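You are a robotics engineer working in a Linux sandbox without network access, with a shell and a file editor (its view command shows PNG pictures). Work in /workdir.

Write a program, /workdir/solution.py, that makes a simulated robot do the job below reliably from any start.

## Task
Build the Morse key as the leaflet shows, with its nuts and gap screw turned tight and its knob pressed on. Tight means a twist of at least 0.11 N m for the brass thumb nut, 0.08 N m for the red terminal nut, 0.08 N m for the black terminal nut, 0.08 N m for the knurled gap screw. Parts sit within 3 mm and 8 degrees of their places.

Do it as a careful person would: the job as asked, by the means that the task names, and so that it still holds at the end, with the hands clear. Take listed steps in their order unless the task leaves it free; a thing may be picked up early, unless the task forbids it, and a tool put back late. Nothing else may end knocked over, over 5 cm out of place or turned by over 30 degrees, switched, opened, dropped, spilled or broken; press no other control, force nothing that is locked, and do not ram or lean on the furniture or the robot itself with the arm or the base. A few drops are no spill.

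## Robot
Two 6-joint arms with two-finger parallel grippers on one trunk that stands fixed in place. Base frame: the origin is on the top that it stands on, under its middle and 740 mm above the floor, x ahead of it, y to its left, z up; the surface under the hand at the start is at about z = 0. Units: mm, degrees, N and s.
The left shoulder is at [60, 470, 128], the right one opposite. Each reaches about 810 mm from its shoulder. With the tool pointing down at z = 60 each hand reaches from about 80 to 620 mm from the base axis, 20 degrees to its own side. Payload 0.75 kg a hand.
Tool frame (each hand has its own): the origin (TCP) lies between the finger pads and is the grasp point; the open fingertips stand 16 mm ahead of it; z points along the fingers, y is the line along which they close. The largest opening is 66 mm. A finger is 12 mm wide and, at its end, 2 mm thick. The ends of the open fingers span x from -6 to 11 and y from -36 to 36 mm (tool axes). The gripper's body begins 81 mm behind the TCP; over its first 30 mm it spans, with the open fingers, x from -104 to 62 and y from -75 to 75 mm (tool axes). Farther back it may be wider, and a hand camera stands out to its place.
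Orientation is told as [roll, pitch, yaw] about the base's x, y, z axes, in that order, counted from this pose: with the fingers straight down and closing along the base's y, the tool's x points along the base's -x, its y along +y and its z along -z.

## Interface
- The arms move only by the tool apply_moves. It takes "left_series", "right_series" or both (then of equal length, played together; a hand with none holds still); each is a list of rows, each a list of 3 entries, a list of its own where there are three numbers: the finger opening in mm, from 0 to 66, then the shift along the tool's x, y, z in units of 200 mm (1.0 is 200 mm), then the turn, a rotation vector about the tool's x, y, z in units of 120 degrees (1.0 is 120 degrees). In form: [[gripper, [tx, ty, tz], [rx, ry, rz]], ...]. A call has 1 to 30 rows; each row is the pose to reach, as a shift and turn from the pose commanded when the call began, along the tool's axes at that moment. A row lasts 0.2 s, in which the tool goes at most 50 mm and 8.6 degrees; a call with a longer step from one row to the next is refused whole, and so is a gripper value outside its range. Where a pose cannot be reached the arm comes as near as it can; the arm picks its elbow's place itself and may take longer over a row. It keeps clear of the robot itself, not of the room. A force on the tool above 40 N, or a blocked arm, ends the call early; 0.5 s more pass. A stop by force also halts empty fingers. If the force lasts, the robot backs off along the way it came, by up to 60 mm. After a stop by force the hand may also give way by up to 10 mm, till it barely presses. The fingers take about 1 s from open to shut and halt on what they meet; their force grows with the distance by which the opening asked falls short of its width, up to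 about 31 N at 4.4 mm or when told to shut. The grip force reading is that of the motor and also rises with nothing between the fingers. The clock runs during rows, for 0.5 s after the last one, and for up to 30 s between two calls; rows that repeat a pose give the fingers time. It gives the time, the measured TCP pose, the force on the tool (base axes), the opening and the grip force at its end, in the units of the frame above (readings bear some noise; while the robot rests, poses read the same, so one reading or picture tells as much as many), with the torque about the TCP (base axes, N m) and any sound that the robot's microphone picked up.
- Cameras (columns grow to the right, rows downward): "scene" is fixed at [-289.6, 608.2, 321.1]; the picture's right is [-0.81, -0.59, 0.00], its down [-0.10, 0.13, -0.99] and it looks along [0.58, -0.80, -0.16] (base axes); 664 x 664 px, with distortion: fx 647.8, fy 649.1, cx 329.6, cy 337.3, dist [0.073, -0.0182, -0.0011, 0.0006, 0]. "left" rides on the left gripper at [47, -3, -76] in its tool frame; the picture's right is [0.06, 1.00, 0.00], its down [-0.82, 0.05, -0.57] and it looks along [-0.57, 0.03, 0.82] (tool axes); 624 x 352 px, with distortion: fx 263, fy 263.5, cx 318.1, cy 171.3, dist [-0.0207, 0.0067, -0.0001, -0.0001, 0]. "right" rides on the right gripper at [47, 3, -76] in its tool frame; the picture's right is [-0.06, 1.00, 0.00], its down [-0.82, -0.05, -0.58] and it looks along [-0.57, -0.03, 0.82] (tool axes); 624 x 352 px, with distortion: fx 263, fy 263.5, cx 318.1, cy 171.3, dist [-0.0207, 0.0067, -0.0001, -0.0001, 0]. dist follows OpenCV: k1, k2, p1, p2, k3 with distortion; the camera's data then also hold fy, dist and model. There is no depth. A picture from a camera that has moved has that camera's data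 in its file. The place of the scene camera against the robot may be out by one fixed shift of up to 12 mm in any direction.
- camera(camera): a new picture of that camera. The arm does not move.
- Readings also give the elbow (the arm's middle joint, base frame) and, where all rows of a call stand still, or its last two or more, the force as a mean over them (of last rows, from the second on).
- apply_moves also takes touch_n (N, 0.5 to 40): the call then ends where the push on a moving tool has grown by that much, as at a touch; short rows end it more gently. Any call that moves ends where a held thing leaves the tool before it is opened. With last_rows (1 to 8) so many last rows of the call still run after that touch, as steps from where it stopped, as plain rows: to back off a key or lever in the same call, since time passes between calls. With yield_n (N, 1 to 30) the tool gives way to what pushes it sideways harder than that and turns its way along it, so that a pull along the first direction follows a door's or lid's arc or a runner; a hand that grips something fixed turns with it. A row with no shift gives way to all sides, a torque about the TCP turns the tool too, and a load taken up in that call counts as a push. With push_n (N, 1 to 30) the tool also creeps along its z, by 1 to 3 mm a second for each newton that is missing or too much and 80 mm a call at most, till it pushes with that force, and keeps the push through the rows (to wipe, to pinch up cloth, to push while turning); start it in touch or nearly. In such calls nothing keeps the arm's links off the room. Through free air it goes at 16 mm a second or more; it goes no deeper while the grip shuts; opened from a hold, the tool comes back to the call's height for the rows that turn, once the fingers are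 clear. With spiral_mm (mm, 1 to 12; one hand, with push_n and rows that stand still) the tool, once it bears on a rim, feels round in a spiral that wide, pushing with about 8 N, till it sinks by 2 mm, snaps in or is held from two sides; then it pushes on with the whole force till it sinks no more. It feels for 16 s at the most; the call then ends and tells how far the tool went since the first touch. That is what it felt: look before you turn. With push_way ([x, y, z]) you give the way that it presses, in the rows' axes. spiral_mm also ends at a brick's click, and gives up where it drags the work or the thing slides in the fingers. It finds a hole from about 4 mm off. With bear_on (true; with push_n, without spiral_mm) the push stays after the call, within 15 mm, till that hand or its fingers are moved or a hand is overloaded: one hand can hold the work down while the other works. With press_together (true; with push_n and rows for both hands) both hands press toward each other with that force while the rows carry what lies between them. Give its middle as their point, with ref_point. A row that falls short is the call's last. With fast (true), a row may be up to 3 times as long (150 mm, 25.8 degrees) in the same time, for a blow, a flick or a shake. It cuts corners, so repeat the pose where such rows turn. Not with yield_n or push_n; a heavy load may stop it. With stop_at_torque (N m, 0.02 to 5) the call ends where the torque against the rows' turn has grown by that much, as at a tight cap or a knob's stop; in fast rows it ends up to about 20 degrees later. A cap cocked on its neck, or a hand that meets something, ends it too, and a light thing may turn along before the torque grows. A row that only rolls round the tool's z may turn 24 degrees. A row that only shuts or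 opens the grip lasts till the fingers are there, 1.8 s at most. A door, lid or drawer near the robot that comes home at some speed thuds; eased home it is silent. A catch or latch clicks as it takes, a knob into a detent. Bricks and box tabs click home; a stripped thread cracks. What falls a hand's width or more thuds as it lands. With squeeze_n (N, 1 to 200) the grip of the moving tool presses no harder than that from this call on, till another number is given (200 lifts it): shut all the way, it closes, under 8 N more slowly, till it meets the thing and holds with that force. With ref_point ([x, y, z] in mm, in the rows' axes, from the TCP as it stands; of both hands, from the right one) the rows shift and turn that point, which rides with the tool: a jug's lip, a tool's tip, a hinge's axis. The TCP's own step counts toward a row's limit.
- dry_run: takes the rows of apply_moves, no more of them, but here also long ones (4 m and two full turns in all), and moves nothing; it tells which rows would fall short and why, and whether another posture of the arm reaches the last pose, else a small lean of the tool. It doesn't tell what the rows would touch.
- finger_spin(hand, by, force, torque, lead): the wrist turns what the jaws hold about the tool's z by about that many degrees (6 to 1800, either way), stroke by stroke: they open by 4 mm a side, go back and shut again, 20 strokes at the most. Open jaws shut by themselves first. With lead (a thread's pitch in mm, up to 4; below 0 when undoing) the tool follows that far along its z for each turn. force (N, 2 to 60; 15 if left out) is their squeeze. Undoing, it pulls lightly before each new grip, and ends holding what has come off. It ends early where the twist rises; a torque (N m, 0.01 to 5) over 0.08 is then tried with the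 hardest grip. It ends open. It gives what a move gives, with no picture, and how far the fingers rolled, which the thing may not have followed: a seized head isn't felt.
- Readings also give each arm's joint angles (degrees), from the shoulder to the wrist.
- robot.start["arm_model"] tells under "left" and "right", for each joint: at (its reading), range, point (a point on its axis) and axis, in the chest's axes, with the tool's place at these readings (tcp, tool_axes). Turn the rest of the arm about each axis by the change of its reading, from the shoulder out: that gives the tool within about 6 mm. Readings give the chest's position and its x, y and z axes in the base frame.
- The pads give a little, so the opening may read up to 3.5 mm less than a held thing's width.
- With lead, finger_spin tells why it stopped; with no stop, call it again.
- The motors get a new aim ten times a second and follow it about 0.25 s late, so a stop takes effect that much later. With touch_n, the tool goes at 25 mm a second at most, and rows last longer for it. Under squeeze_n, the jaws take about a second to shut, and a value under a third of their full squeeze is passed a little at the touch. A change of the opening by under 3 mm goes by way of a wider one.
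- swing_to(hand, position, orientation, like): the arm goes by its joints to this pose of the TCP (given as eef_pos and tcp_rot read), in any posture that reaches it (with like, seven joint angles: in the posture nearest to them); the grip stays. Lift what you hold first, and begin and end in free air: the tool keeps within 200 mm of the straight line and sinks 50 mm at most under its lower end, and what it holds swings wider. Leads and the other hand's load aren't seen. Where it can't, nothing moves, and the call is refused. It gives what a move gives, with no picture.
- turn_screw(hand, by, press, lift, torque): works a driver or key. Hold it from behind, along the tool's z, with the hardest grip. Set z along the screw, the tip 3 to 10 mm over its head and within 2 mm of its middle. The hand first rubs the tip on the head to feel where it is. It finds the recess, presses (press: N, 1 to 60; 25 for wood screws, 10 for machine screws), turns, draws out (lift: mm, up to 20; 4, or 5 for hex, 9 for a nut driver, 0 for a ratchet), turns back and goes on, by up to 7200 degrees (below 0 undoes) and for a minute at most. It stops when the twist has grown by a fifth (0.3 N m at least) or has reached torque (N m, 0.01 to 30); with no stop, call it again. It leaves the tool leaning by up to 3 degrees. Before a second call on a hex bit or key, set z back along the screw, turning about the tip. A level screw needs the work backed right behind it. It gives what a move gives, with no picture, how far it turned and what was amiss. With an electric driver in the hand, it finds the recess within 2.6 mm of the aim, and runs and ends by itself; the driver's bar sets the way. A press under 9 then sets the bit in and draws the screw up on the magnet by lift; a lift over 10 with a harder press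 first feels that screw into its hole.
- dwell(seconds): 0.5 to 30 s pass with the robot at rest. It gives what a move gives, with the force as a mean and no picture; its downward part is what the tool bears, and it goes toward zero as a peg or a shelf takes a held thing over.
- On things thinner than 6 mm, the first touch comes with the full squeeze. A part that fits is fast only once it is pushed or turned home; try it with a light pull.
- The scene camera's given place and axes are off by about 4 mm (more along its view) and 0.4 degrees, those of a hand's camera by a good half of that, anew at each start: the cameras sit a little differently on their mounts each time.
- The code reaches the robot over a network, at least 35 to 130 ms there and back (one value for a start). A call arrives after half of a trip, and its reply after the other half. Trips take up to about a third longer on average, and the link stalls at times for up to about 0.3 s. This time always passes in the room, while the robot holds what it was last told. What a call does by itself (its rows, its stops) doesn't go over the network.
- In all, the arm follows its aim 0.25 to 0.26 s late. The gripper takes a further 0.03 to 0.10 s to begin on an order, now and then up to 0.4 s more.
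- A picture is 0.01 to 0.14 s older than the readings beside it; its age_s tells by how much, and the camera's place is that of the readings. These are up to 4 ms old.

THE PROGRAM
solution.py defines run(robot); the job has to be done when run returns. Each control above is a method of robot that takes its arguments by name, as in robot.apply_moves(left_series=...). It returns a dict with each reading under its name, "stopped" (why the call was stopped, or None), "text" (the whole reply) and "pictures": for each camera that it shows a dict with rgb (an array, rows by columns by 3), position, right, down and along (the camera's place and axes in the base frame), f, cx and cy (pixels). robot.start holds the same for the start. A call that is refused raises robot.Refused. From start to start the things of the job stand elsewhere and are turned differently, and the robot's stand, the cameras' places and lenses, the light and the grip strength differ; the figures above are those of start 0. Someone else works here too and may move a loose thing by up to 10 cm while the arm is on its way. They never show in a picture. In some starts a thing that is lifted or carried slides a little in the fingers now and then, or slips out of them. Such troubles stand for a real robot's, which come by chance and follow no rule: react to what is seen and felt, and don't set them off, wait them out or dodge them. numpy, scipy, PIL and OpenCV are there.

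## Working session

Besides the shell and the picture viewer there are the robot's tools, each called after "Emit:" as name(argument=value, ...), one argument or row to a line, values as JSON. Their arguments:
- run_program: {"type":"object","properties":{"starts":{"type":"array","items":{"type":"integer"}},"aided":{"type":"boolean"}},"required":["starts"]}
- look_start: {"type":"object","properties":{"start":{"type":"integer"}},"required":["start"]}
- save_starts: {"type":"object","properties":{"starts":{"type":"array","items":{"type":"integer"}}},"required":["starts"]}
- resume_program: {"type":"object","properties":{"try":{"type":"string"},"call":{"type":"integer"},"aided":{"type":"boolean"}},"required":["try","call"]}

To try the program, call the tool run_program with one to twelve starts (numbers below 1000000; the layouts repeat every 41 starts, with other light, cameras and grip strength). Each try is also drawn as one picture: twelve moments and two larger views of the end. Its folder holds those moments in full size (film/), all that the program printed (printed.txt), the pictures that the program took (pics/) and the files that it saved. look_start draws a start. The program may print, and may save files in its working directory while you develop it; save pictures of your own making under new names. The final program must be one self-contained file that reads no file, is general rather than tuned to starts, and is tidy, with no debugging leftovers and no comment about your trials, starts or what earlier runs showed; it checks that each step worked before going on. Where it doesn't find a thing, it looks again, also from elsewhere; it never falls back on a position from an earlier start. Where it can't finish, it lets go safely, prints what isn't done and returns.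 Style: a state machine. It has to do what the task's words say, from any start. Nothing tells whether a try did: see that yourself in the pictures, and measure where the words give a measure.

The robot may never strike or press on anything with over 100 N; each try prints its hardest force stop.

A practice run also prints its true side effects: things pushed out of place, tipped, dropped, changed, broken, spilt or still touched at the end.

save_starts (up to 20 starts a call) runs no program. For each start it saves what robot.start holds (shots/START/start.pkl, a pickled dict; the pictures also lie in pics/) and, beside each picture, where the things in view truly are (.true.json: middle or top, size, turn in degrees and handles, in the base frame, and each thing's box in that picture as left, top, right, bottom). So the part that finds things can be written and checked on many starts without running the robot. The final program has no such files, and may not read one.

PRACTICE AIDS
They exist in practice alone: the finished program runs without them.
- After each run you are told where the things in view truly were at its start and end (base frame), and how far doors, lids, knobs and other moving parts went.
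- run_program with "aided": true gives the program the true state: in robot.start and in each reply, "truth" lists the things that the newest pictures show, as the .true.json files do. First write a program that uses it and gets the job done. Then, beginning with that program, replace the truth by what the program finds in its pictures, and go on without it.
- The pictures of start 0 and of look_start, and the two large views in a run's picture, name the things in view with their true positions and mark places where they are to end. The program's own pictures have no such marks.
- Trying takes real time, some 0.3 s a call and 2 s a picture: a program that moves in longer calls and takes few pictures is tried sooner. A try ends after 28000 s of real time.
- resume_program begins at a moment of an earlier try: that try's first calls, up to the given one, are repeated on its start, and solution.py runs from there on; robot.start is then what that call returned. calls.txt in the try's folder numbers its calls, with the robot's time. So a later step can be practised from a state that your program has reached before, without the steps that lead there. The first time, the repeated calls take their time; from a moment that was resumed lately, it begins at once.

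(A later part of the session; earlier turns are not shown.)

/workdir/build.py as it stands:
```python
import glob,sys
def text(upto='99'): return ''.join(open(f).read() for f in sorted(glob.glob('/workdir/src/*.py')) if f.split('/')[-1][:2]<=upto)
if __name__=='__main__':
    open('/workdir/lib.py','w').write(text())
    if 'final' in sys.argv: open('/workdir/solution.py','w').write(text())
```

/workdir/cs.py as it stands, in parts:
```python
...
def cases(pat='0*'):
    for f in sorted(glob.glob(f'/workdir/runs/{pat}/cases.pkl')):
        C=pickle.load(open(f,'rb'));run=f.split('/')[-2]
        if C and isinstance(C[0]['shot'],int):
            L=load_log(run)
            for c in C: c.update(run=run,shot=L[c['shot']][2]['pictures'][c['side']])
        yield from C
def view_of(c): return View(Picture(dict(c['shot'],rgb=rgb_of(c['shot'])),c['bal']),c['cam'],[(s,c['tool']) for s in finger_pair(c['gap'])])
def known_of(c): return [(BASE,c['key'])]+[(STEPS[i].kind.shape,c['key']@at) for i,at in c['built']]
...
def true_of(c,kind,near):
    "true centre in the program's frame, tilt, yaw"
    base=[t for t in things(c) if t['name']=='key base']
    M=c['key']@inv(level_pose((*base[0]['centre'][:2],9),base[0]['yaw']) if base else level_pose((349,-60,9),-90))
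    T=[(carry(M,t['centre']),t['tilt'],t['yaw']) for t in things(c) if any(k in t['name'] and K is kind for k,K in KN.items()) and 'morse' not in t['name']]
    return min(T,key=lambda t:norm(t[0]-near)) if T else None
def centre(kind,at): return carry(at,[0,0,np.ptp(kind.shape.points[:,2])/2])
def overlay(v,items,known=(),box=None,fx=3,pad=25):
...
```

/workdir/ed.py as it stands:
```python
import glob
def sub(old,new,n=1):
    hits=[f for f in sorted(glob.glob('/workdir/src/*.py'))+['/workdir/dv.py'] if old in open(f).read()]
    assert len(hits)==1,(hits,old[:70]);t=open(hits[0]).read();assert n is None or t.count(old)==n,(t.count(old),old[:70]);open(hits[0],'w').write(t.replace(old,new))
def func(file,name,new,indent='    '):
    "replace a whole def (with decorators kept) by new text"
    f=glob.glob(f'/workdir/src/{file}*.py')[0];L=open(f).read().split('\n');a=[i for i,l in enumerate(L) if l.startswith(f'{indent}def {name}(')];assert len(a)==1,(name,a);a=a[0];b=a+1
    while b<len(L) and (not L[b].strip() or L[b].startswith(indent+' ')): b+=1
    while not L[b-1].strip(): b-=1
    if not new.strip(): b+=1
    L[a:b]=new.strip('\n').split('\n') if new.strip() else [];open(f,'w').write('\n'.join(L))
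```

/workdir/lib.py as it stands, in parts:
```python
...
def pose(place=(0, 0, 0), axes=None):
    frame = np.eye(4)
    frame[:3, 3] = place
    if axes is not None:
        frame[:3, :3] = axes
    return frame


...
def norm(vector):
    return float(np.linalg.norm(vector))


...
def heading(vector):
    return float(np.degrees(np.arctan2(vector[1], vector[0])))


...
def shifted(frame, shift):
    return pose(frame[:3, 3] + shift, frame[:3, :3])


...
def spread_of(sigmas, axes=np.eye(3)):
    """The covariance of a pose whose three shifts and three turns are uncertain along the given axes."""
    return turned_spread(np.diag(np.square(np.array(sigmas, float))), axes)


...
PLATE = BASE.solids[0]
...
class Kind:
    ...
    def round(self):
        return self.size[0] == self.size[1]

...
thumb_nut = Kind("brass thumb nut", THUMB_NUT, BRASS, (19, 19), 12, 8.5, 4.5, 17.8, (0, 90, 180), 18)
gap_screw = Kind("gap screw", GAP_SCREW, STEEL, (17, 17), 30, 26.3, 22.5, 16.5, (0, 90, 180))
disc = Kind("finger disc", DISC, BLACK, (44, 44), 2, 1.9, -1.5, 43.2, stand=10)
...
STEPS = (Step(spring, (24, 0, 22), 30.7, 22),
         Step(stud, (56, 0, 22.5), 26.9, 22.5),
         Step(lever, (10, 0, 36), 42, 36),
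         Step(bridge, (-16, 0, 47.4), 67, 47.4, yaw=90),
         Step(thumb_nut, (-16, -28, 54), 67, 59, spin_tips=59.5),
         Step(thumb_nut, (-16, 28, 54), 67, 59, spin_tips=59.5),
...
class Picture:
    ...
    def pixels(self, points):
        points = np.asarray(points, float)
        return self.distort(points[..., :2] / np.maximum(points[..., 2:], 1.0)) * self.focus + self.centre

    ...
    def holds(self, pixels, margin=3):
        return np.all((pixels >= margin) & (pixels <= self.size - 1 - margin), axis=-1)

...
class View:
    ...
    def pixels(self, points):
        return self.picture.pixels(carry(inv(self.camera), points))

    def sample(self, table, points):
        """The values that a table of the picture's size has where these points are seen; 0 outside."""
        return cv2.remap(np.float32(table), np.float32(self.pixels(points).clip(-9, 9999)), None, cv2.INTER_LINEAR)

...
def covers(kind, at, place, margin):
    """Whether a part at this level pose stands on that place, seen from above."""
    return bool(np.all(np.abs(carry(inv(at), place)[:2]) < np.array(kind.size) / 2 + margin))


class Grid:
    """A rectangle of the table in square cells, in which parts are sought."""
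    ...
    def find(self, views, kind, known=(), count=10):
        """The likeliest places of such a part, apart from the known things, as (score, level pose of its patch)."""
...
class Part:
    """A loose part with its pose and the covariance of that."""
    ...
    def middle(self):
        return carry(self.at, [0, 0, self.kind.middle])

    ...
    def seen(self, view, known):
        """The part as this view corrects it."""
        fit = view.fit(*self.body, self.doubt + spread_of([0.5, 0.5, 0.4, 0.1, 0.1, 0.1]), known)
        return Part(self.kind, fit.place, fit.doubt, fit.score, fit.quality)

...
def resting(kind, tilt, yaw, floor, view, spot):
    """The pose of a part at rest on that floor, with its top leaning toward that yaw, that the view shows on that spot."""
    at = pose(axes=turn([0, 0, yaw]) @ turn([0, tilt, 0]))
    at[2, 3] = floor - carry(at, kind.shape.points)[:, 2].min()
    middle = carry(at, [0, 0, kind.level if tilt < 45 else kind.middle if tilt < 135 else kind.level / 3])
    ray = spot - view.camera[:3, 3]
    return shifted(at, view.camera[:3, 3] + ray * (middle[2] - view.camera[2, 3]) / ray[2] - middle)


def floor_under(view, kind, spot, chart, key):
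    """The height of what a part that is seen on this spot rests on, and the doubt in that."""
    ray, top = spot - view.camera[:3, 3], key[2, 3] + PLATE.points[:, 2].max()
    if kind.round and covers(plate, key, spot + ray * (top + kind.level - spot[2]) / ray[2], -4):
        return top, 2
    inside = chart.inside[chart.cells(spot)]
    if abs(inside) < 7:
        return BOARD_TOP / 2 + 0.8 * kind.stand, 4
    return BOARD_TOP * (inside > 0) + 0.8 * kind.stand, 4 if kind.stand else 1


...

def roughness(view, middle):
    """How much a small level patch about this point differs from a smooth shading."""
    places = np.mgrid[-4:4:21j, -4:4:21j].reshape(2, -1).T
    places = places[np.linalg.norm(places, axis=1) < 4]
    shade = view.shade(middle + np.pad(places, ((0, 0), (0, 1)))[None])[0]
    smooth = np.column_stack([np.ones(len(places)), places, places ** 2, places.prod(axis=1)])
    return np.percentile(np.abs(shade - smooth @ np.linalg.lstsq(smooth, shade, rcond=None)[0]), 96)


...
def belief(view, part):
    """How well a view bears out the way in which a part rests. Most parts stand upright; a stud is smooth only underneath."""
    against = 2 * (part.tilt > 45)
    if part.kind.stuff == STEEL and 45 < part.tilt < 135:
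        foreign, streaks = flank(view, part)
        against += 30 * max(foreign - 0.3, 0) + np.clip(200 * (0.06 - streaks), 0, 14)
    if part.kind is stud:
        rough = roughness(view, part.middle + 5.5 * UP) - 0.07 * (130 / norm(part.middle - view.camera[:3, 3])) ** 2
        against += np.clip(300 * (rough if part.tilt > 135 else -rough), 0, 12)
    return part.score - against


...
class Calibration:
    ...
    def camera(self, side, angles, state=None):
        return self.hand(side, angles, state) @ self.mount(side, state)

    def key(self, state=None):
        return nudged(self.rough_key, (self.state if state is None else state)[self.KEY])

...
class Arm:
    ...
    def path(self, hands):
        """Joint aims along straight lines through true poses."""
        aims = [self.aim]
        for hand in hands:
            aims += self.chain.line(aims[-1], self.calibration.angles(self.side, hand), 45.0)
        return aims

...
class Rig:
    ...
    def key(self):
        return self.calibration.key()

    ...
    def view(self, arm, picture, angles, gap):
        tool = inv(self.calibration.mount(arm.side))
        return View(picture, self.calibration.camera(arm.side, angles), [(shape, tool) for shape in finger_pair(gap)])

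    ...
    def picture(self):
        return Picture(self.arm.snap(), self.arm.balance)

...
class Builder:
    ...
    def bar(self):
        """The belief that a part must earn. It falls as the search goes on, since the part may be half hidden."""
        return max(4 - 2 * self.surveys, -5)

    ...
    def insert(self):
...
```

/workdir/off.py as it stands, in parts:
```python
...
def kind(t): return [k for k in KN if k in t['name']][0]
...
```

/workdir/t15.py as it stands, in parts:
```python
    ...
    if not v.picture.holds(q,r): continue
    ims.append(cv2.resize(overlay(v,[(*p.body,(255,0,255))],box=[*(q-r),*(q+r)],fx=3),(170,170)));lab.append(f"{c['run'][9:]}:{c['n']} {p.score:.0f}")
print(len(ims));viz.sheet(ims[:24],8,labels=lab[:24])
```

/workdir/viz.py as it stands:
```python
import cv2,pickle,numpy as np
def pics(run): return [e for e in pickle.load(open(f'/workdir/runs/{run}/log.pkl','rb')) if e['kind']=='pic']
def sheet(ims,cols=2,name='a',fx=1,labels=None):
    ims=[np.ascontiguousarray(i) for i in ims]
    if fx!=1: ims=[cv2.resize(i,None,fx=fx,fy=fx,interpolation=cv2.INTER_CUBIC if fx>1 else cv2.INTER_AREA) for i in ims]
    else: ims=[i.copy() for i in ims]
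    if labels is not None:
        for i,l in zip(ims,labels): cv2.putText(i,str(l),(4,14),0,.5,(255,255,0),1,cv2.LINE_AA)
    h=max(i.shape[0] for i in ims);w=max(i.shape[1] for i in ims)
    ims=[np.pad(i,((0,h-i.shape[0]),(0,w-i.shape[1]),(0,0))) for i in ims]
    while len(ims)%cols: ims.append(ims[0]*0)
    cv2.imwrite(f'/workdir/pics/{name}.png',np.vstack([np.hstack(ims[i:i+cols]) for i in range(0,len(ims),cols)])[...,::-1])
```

```bash
cd /workdir; export OMP_NUM_THREADS=1 OPENBLAS_NUM_THREADS=1; cat > /tmp/e6.py <<'EOF'
import sys;sys.path.insert(0,'/workdir')
from ed import *
sub('''        against += 30 * max(foreign - 0.3, 0) + np.clip(200 * (0.06 - streaks), 0, 14)
''','''        against += 30 * max(foreign - 0.6, 0) + np.clip(200 * (0.05 - streaks), 0, 14) * (part.kind is stud)
''')
sub('22.5, 16.5, (0, 90, 180))','22.5, 16.5, (0, 73, 90, 180))')
sub('return max(4 - 2 * self.surveys, -5)','return max(2.5 - 1.5 * self.surveys, -5)')
sub('''def roughness(view''','''def leanings(view, kind, sighting, known):
    """Poses in which a flat part may have come down: propped on something, or on top of the key."""
    if kind.round:
        turns = [(0, 0, 0)] + [(0, tilt, yaw) for tilt in (35, 65) for yaw in range(0, 360, 45)]
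    else:
        turns = [(roll, pitch, heading(sighting[:3, 0]) + end) for end in range(0, kind.period, 180)
                 for roll, pitch in ((0, 0), (40, 0), (-40, 0), (85, 0), (0, 15), (0, -15))]
    for axes in Rotation.from_euler("xyz", turns, degrees=True).as_matrix():
        for height in (18, 50):
            at = pose(view.at_height(sighting[:3, 3], height) - kind.middle * axes[:, 2], axes)
            part = Part(kind, at, spread_of([5, 5, 10, 12, 12, 0.1 if kind.round else 6])).seen(view, known)
            if part.bottom > -4:
                yield part


def roughness(view''')
sub('''    ray = spot - view.camera[:3, 3]
    return shifted(at, view.camera[:3, 3] + ray * (middle[2] - view.camera[2, 3]) / ray[2] - middle)''','''    return shifted(at, view.at_height(spot, middle[2]) - middle)''')
sub('''    ray, top = spot - view.camera[:3, 3], key[2, 3] + PLATE.points[:, 2].max()
    if kind.round and covers(plate, key, spot + ray * (top + kind.level - spot[2]) / ray[2], -4):''','''    top = key[2, 3] + PLATE.points[:, 2].max()
    if kind.round and covers(plate, key, view.at_height(spot, top + kind.level), -4):''')
sub('''    def sample(self, table, points):''','''    def at_height(self, point, height):
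        """Where the line of sight to a point has this height."""
        ray = point - self.camera[:3, 3]
        return point + ray * (height - point[2]) / ray[2]

    def sample(self, table, points):''')
EOF
python3 /tmp/e6.py; python3 build.py; cat > t17.py <<'EOF'
"dropped flat parts: sightings and leanings"
from cs import *
import viz,sys,time
ims=[];lab=[]
for c in cases(sys.argv[1]):
    K=STEPS[c['step']].kind
    if not K.stand or c['held'] or c['state'] not in('SEEK','GRASP'): continue
    t=true_of(c,K,c['hand'][:3,3])
    if t is None: continue
    if t[1]<10 and abs(t[0][2]-{lever:32,bridge:22,disc:21}[K])<3: continue
    v=view_of(c);p=v.pixels(t[0])
    if not v.picture.holds(p,-10) or norm(t[0]-v.camera[:3,3])>280: continue
    t0=time.time();kn=known_of(c);ar=Grid(t[0]-140,t[0]+140).find([v],K,kn)
    near=[(i,s,at) for i,(s,at) in enumerate(ar) if norm((v.at_height(at[:3,3],t[0][2])-t[0])[:2])<30]
    if not near: print(c['run'][9:],c['n'],'none');continue
    i,s,at=near[0];g=sorted(leanings(v,K,at,kn),key=lambda p:-p.score);b=g[0];e=centre(K,b.at)-t[0]
    print(c['run'][9:],c['n'],c['state'][:2],f'#{i} {s:.2f} s{b.score:.0f} q{b.quality:.2f} tilt {b.tilt:.0f}/{t[1]} err',e.round(),f'{time.time()-t0:.1f}s')
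    ims.append(cv2.resize(overlay(v,[(*b.body,(255,0,255))],kn,box=[*(p-70).clip(0),*((p-70).clip(0)+140)],fx=2),(200,200)));lab.append(f"{c['run'][9:]}:{c['n']}")
viz.sheet(ims[:42],7,labels=lab[:42])
EOF
python3 t17.py '031*' | cut -c1-100 | head -70
```

```text
136 941 SE #0 0.84 s38 q0.94 tilt 35/35 err [ 1. -0. -2.] 1.0s
136 943 SE #0 0.96 s40 q0.83 tilt 35/35 err [ 0.  0. -1.] 1.0s
136 945 GR #0 0.80 s50 q0.80 tilt 35/35 err [-1. -0. -1.] 1.1s
136 948 SE #0 0.95 s42 q0.87 tilt 35/35 err [ 0.  0. -2.] 0.9s
136 950 GR #0 0.88 s53 q0.78 tilt 37/35 err [-0. -0. -0.] 1.1s
136 952 GR #0 0.74 s60 q0.76 tilt 37/35 err [-1. -0.  0.] 1.3s
136 955 SE #0 0.95 s42 q0.86 tilt 35/35 err [ 0.  0. -2.] 1.0s
136 957 GR #0 0.81 s51 q0.79 tilt 35/35 err [-1. -0. -1.] 1.1s
136 960 SE #0 0.87 s43 q0.87 tilt 35/35 err [ 1.  0. -1.] 0.9s
136 992 SE #0 0.88 s43 q0.87 tilt 35/35 err [ 1.  0. -1.] 1.0s
136 1024 SE #0 0.88 s43 q0.86 tilt 35/35 err [ 1. -0. -1.] 0.9s
136 1065 SE #0 0.86 s44 q0.91 tilt 35/35 err [ 1. -0. -2.] 0.9s
136 1097 SE #0 0.70 s41 q0.85 tilt 35/35 err [ 0. -0. -0.] 0.9s
136 1133 SE #0 0.88 s45 q0.89 tilt 35/35 err [ 1. -0. -1.] 0.9s
136 1167 SE #0 0.87 s41 q0.84 tilt 35/35 err [ 1.  0. -1.] 0.9s
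136 1169 GR #0 0.76 s58 q0.90 tilt 36/35 err [ 0. -1. -1.] 1.1s
136 1172 SE #0 0.95 s43 q0.85 tilt 35/35 err [ 0.  0. -1.] 1.0s
136 1174 GR #0 0.91 s56 q0.82 tilt 35/35 err [ 0.  0. -1.] 1.1s
136 1176 GR #0 0.83 s58 q0.75 tilt 36/35 err [ 0.  0. -0.] 1.3s
136 1186 SE #0 0.87 s43 q0.88 tilt 35/35 err [ 0.  0. -1.] 1.0s
136 1188 GR #0 0.83 s50 q0.76 tilt 35/35 err [-1.  1. -1.] 1.3s
137 419 SE #0 0.54 s12 q0.30 tilt 18/3 err [12.  6. -2.] 0.8s
137 422 SE #0 0.41 s30 q0.61 tilt 79/3 err [ 1. -3. -4.] 0.8s
137 425 SE #0 0.43 s30 q0.33 tilt 12/3 err [ 5.  5. -5.] 0.8s
137 555 SE #0 0.55 s5 q0.31 tilt 19/3 err [ 36.  23. -13.] 0.8s
137 603 SE #0 0.69 s1 q0.16 tilt 9/3 err [ 28.   8. -10.] 0.8s
137 607 SE #0 0.41 s-2 q0.00 tilt 22/3 err [ 20.  22. -46.] 0.8s
137 610 SE #0 0.33 s2 q0.47 tilt 3/3 err [ 15. -30. -47.] 0.8s
141 216 SE #0 0.96 s84 q0.86 tilt 1/0 err [ 1. -1. -4.] 0.9s
141 218 GR #0 0.95 s117 q0.79 tilt 6/0 err [-0.  0. -3.] 1.0s
141 220 GR #0 0.95 s87 q0.68 tilt 0/0 err [-0.  1. -2.] 1.1s
141 238 SE #0 0.44 s22 q0.47 tilt 32/0 err [ 4. -2.  2.] 0.8s
141 241 SE #0 0.88 s39 q0.55 tilt 26/0 err [-0.  0.  0.] 0.9s
141 244 GR #0 0.91 s86 q0.63 tilt 3/0 err [-0.  0. -1.] 0.9s
141 246 GR #0 0.83 s106 q0.64 tilt 2/0 err [-0.  0. -1.] 1.0s
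141 292 SE #0 0.84 s53 q0.72 tilt 30/0 err [ 0.  0. -1.] 0.9s
141 295 GR #0 0.95 s115 q0.85 tilt 13/0 err [-0. -8.  7.] 0.9s
141 297 GR #0 0.91 s64 q0.54 tilt 16/0 err [ -1. -10.  15.] 0.9s
141 342 SE #0 0.83 s30 q0.55 tilt 3/0 err [-2. -1.  2.] 0.8s
141 344 GR #0 0.91 s102 q0.68 tilt 10/0 err [-1.  8. 20.] 0.9s
141 346 GR #0 0.84 s92 q0.46 tilt 35/0 err [-0.  8. 21.] 1.0s
141 393 SE #0 0.93 s35 q0.62 tilt 1/0 err [-1.  1.  2.] 0.8s
141 396 GR #0 0.94 s115 q0.82 tilt 13/0 err [-0. -8.  7.] 0.9s
141 398 GR #0 0.90 s70 q0.66 tilt 9/0 err [-0. -9.  6.] 0.9s
141 411 SE #0 0.97 s69 q0.73 tilt 2/0 err [ 0.  1. -3.] 0.8s
141 414 GR #0 0.86 s94 q0.65 tilt 8/0 err [-0.  8. 21.] 0.9s
141 416 GR #0 0.82 s98 q0.47 tilt 35/0 err [-0.  6. 21.] 1.0s
141 464 SE #0 0.73 s50 q0.73 tilt 36/0 err [ 0. -1. -2.] 0.8s
141 467 GR #0 0.96 s98 q0.67 tilt 3/0 err [-0. -0. -3.] 0.9s
141 469 GR #0 0.92 s76 q0.49 tilt 40/0 err [ -0. -18.  15.] 1.0s
141 485 SE #0 0.85 s51 q0.54 tilt 12/0 err [ 4. 27. 32.] 0.9s
149 230 SE #0 0.87 s74 q0.58 tilt 46/47 err [ 1. -0. -1.] 0.9s
149 232 GR #0 0.90 s95 q0.55 tilt 47/47 err [-1.  0. -1.] 1.0s
149 234 GR #0 0.90 s111 q0.55 tilt 47/47 err [-1. -0. -1.] 1.1s
149 248 SE #0 0.92 s77 q0.57 tilt 46/48 err [-1.  0. -1.] 1.0s
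149 250 GR #0 0.90 s111 q0.57 tilt 47/48 err [-3.  1. -0.] 1.1s
149 253 SE #0 0.89 s76 q0.56 tilt 47/48 err [-1.  0. -1.] 1.0s
149 255 GR #0 0.85 s100 q0.56 tilt 45/48 err [-5.  1. -3.] 1.0s
149 257 GR #0 0.81 s94 q0.47 tilt 46/48 err [-10.   0.  -1.] 1.0s
149 271 SE #0 0.36 s77 q0.81 tilt 91/90 err [-10.   2.   6.] 1.0s
149 273 GR #0 0.38 s77 q0.68 tilt 84/90 err [-10.   0.  -0.] 1.0s
149 276 SE #0 0.47 s65 q0.55 tilt 89/90 err [1. 0. 1.] 1.0s
149 282 SE #0 0.45 s74 q0.57 tilt 90/90 err [0. 1. 2.] 0.9s
149 318 SE #0 0.42 s51 q0.50 tilt 89/90 err [ 2. -0.  0.] 1.0s
149 358 SE #0 0.70 s50 q0.68 tilt 88/90 err [ 1. -1. -2.] 1.0s
149 360 GR #0 0.36 s97 q0.76 tilt 91/90 err [1. 0. 1.] 1.0s
149 362 GR #0 0.36 s100 q0.70 tilt 82/90 err [2. 1. 1.] 1.1s
149 375 SE #0 0.44 s38 q0.61 tilt 89/90 err [-1.  1. -0.] 1.0s
149 411 SE #0 0.36 s67 q0.77 tilt 85/90 err [-3.  2.  5.] 1.0s
149 414 GR #0 0.42 s50 q0.68 tilt 94/90 err [-4.  0. -1.] 1.1s
```

View /workdir/pics/a.png

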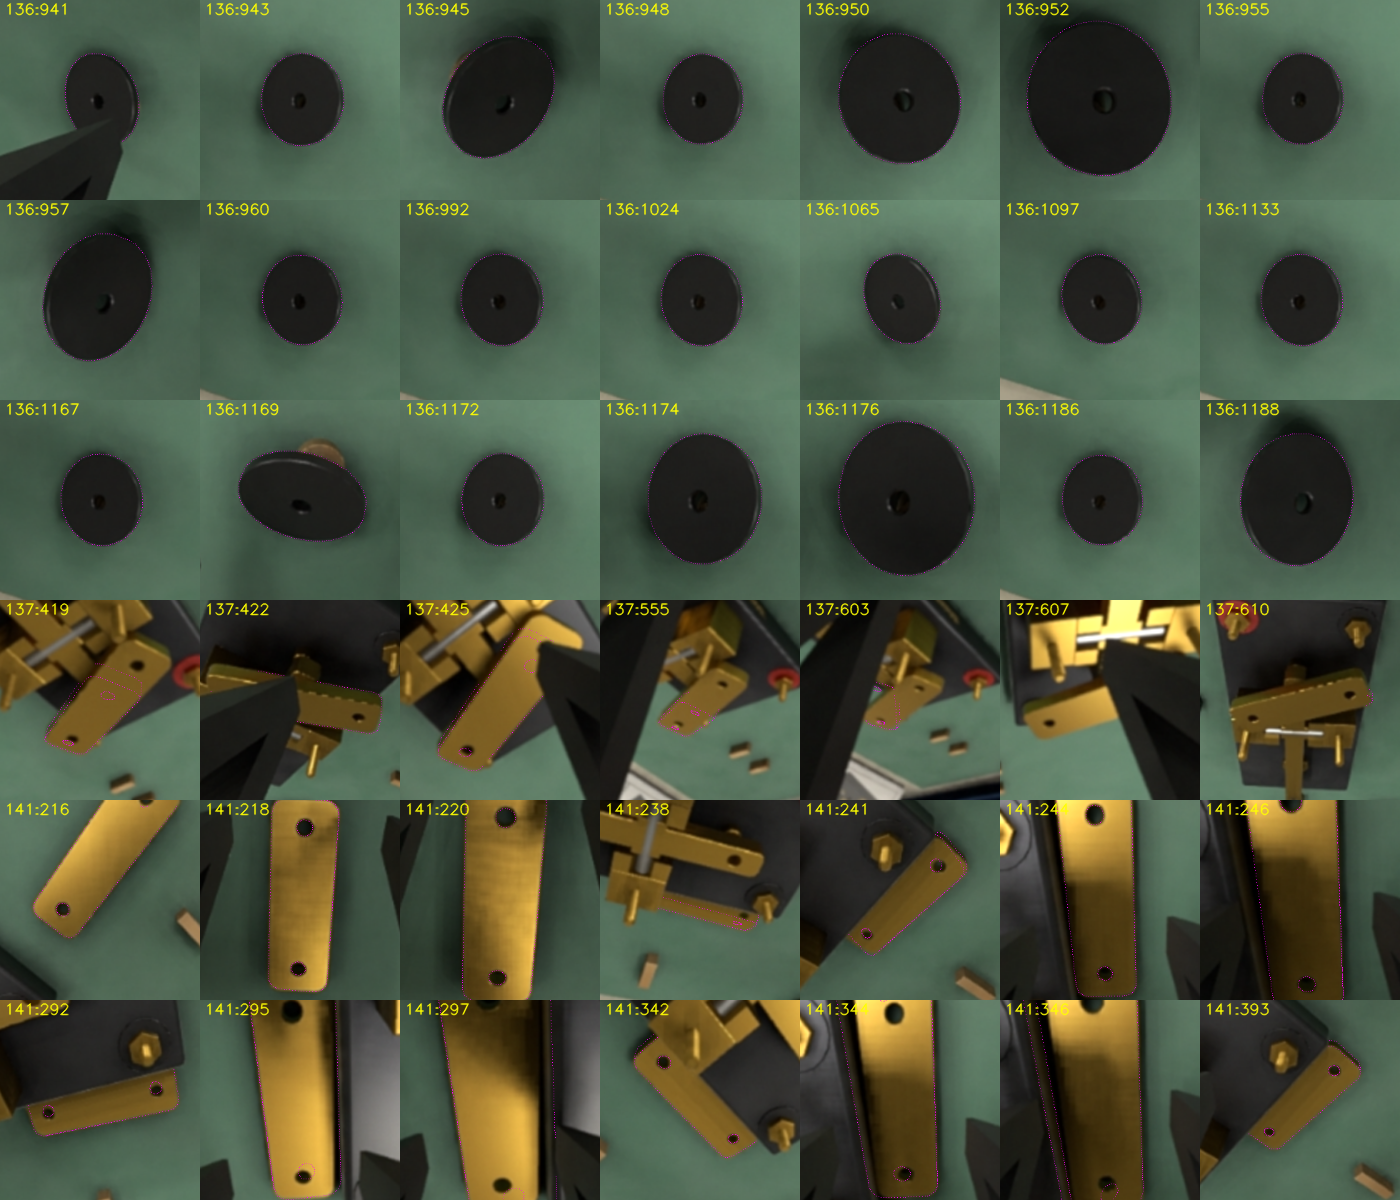

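```bash
cd /workdir; ls; wc -l src/*; cat build.py; cat solution.py
```

```text
__pycache__
a1.py
a2.py
a3.py
a4.py
base1.pkl
base2.pkl
build.py
cal1.py
cal2.py
cal3.py
cal_parts.py
cases.py
ck.py
cnt
collect1.py
cov.py
cs.py
dev.py
devrun.py
dv.py
e.py
ed.py
exp.py
id.pkl
jd.py
jl.py
kin.pkl
kin.py
lg.sh
lib.py
mf.py
o.sh
off.pkl
off.py
ov.py
pal.pkl
pal.py
parts.pkl
pics
plot.py
rep.py
runs
sh.py
shots
slips.py
sm.sh
solution.py
src
start0
t.py
t1.py
t10.py
t11.py
t12.py
t13.py
t14.py
t15.py
t16.py
t17.py
t2.py
t3.py
t4.py
t5.py
t6.py
t7.py
t8.py
t9.py
tr.py
tru.py
viz.py
    11 src/00_head.py
    96 src/10_geom.py
    74 src/20_shapes.py
    55 src/25_models.py
    71 src/27_kinds.py
    24 src/28_palette.py
   179 src/30_sight.py
   114 src/35_fit.py
   156 src/37_chart.py
   149 src/38_rest.py
   166 src/40_chain.py
   207 src/45_arm.py
   148 src/50_plan.py
   169 src/60_rig.py
   466 src/70_machine.py
  2085 total
import glob,sys
def text(upto='99'): return ''.join(open(f).read() for f in sorted(glob.glob('/workdir/src/*.py')) if f.split('/')[-1][:2]<=upto)
if __name__=='__main__':
    open('/workdir/lib.py','w').write(text())
    if 'final' in sys.argv: open('/workdir/solution.py','w').write(text())
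import sys;sys.path.insert(0,'/workdir')
import dv,os
T=[(4,6,9,7),(0,5,8,10),(2,4,5,6),(1,3,9,10),(0,1,8,7),(3,4,6,10)]
def run(robot):
    n=0
    while True:
        try: os.mkdir(f'/workdir/cnt/{n}');break
        except FileExistsError: n+=1
    print(os.getcwd(),n)
    dv.main(robot,tosses=T[n%len(T)],most=45)
```

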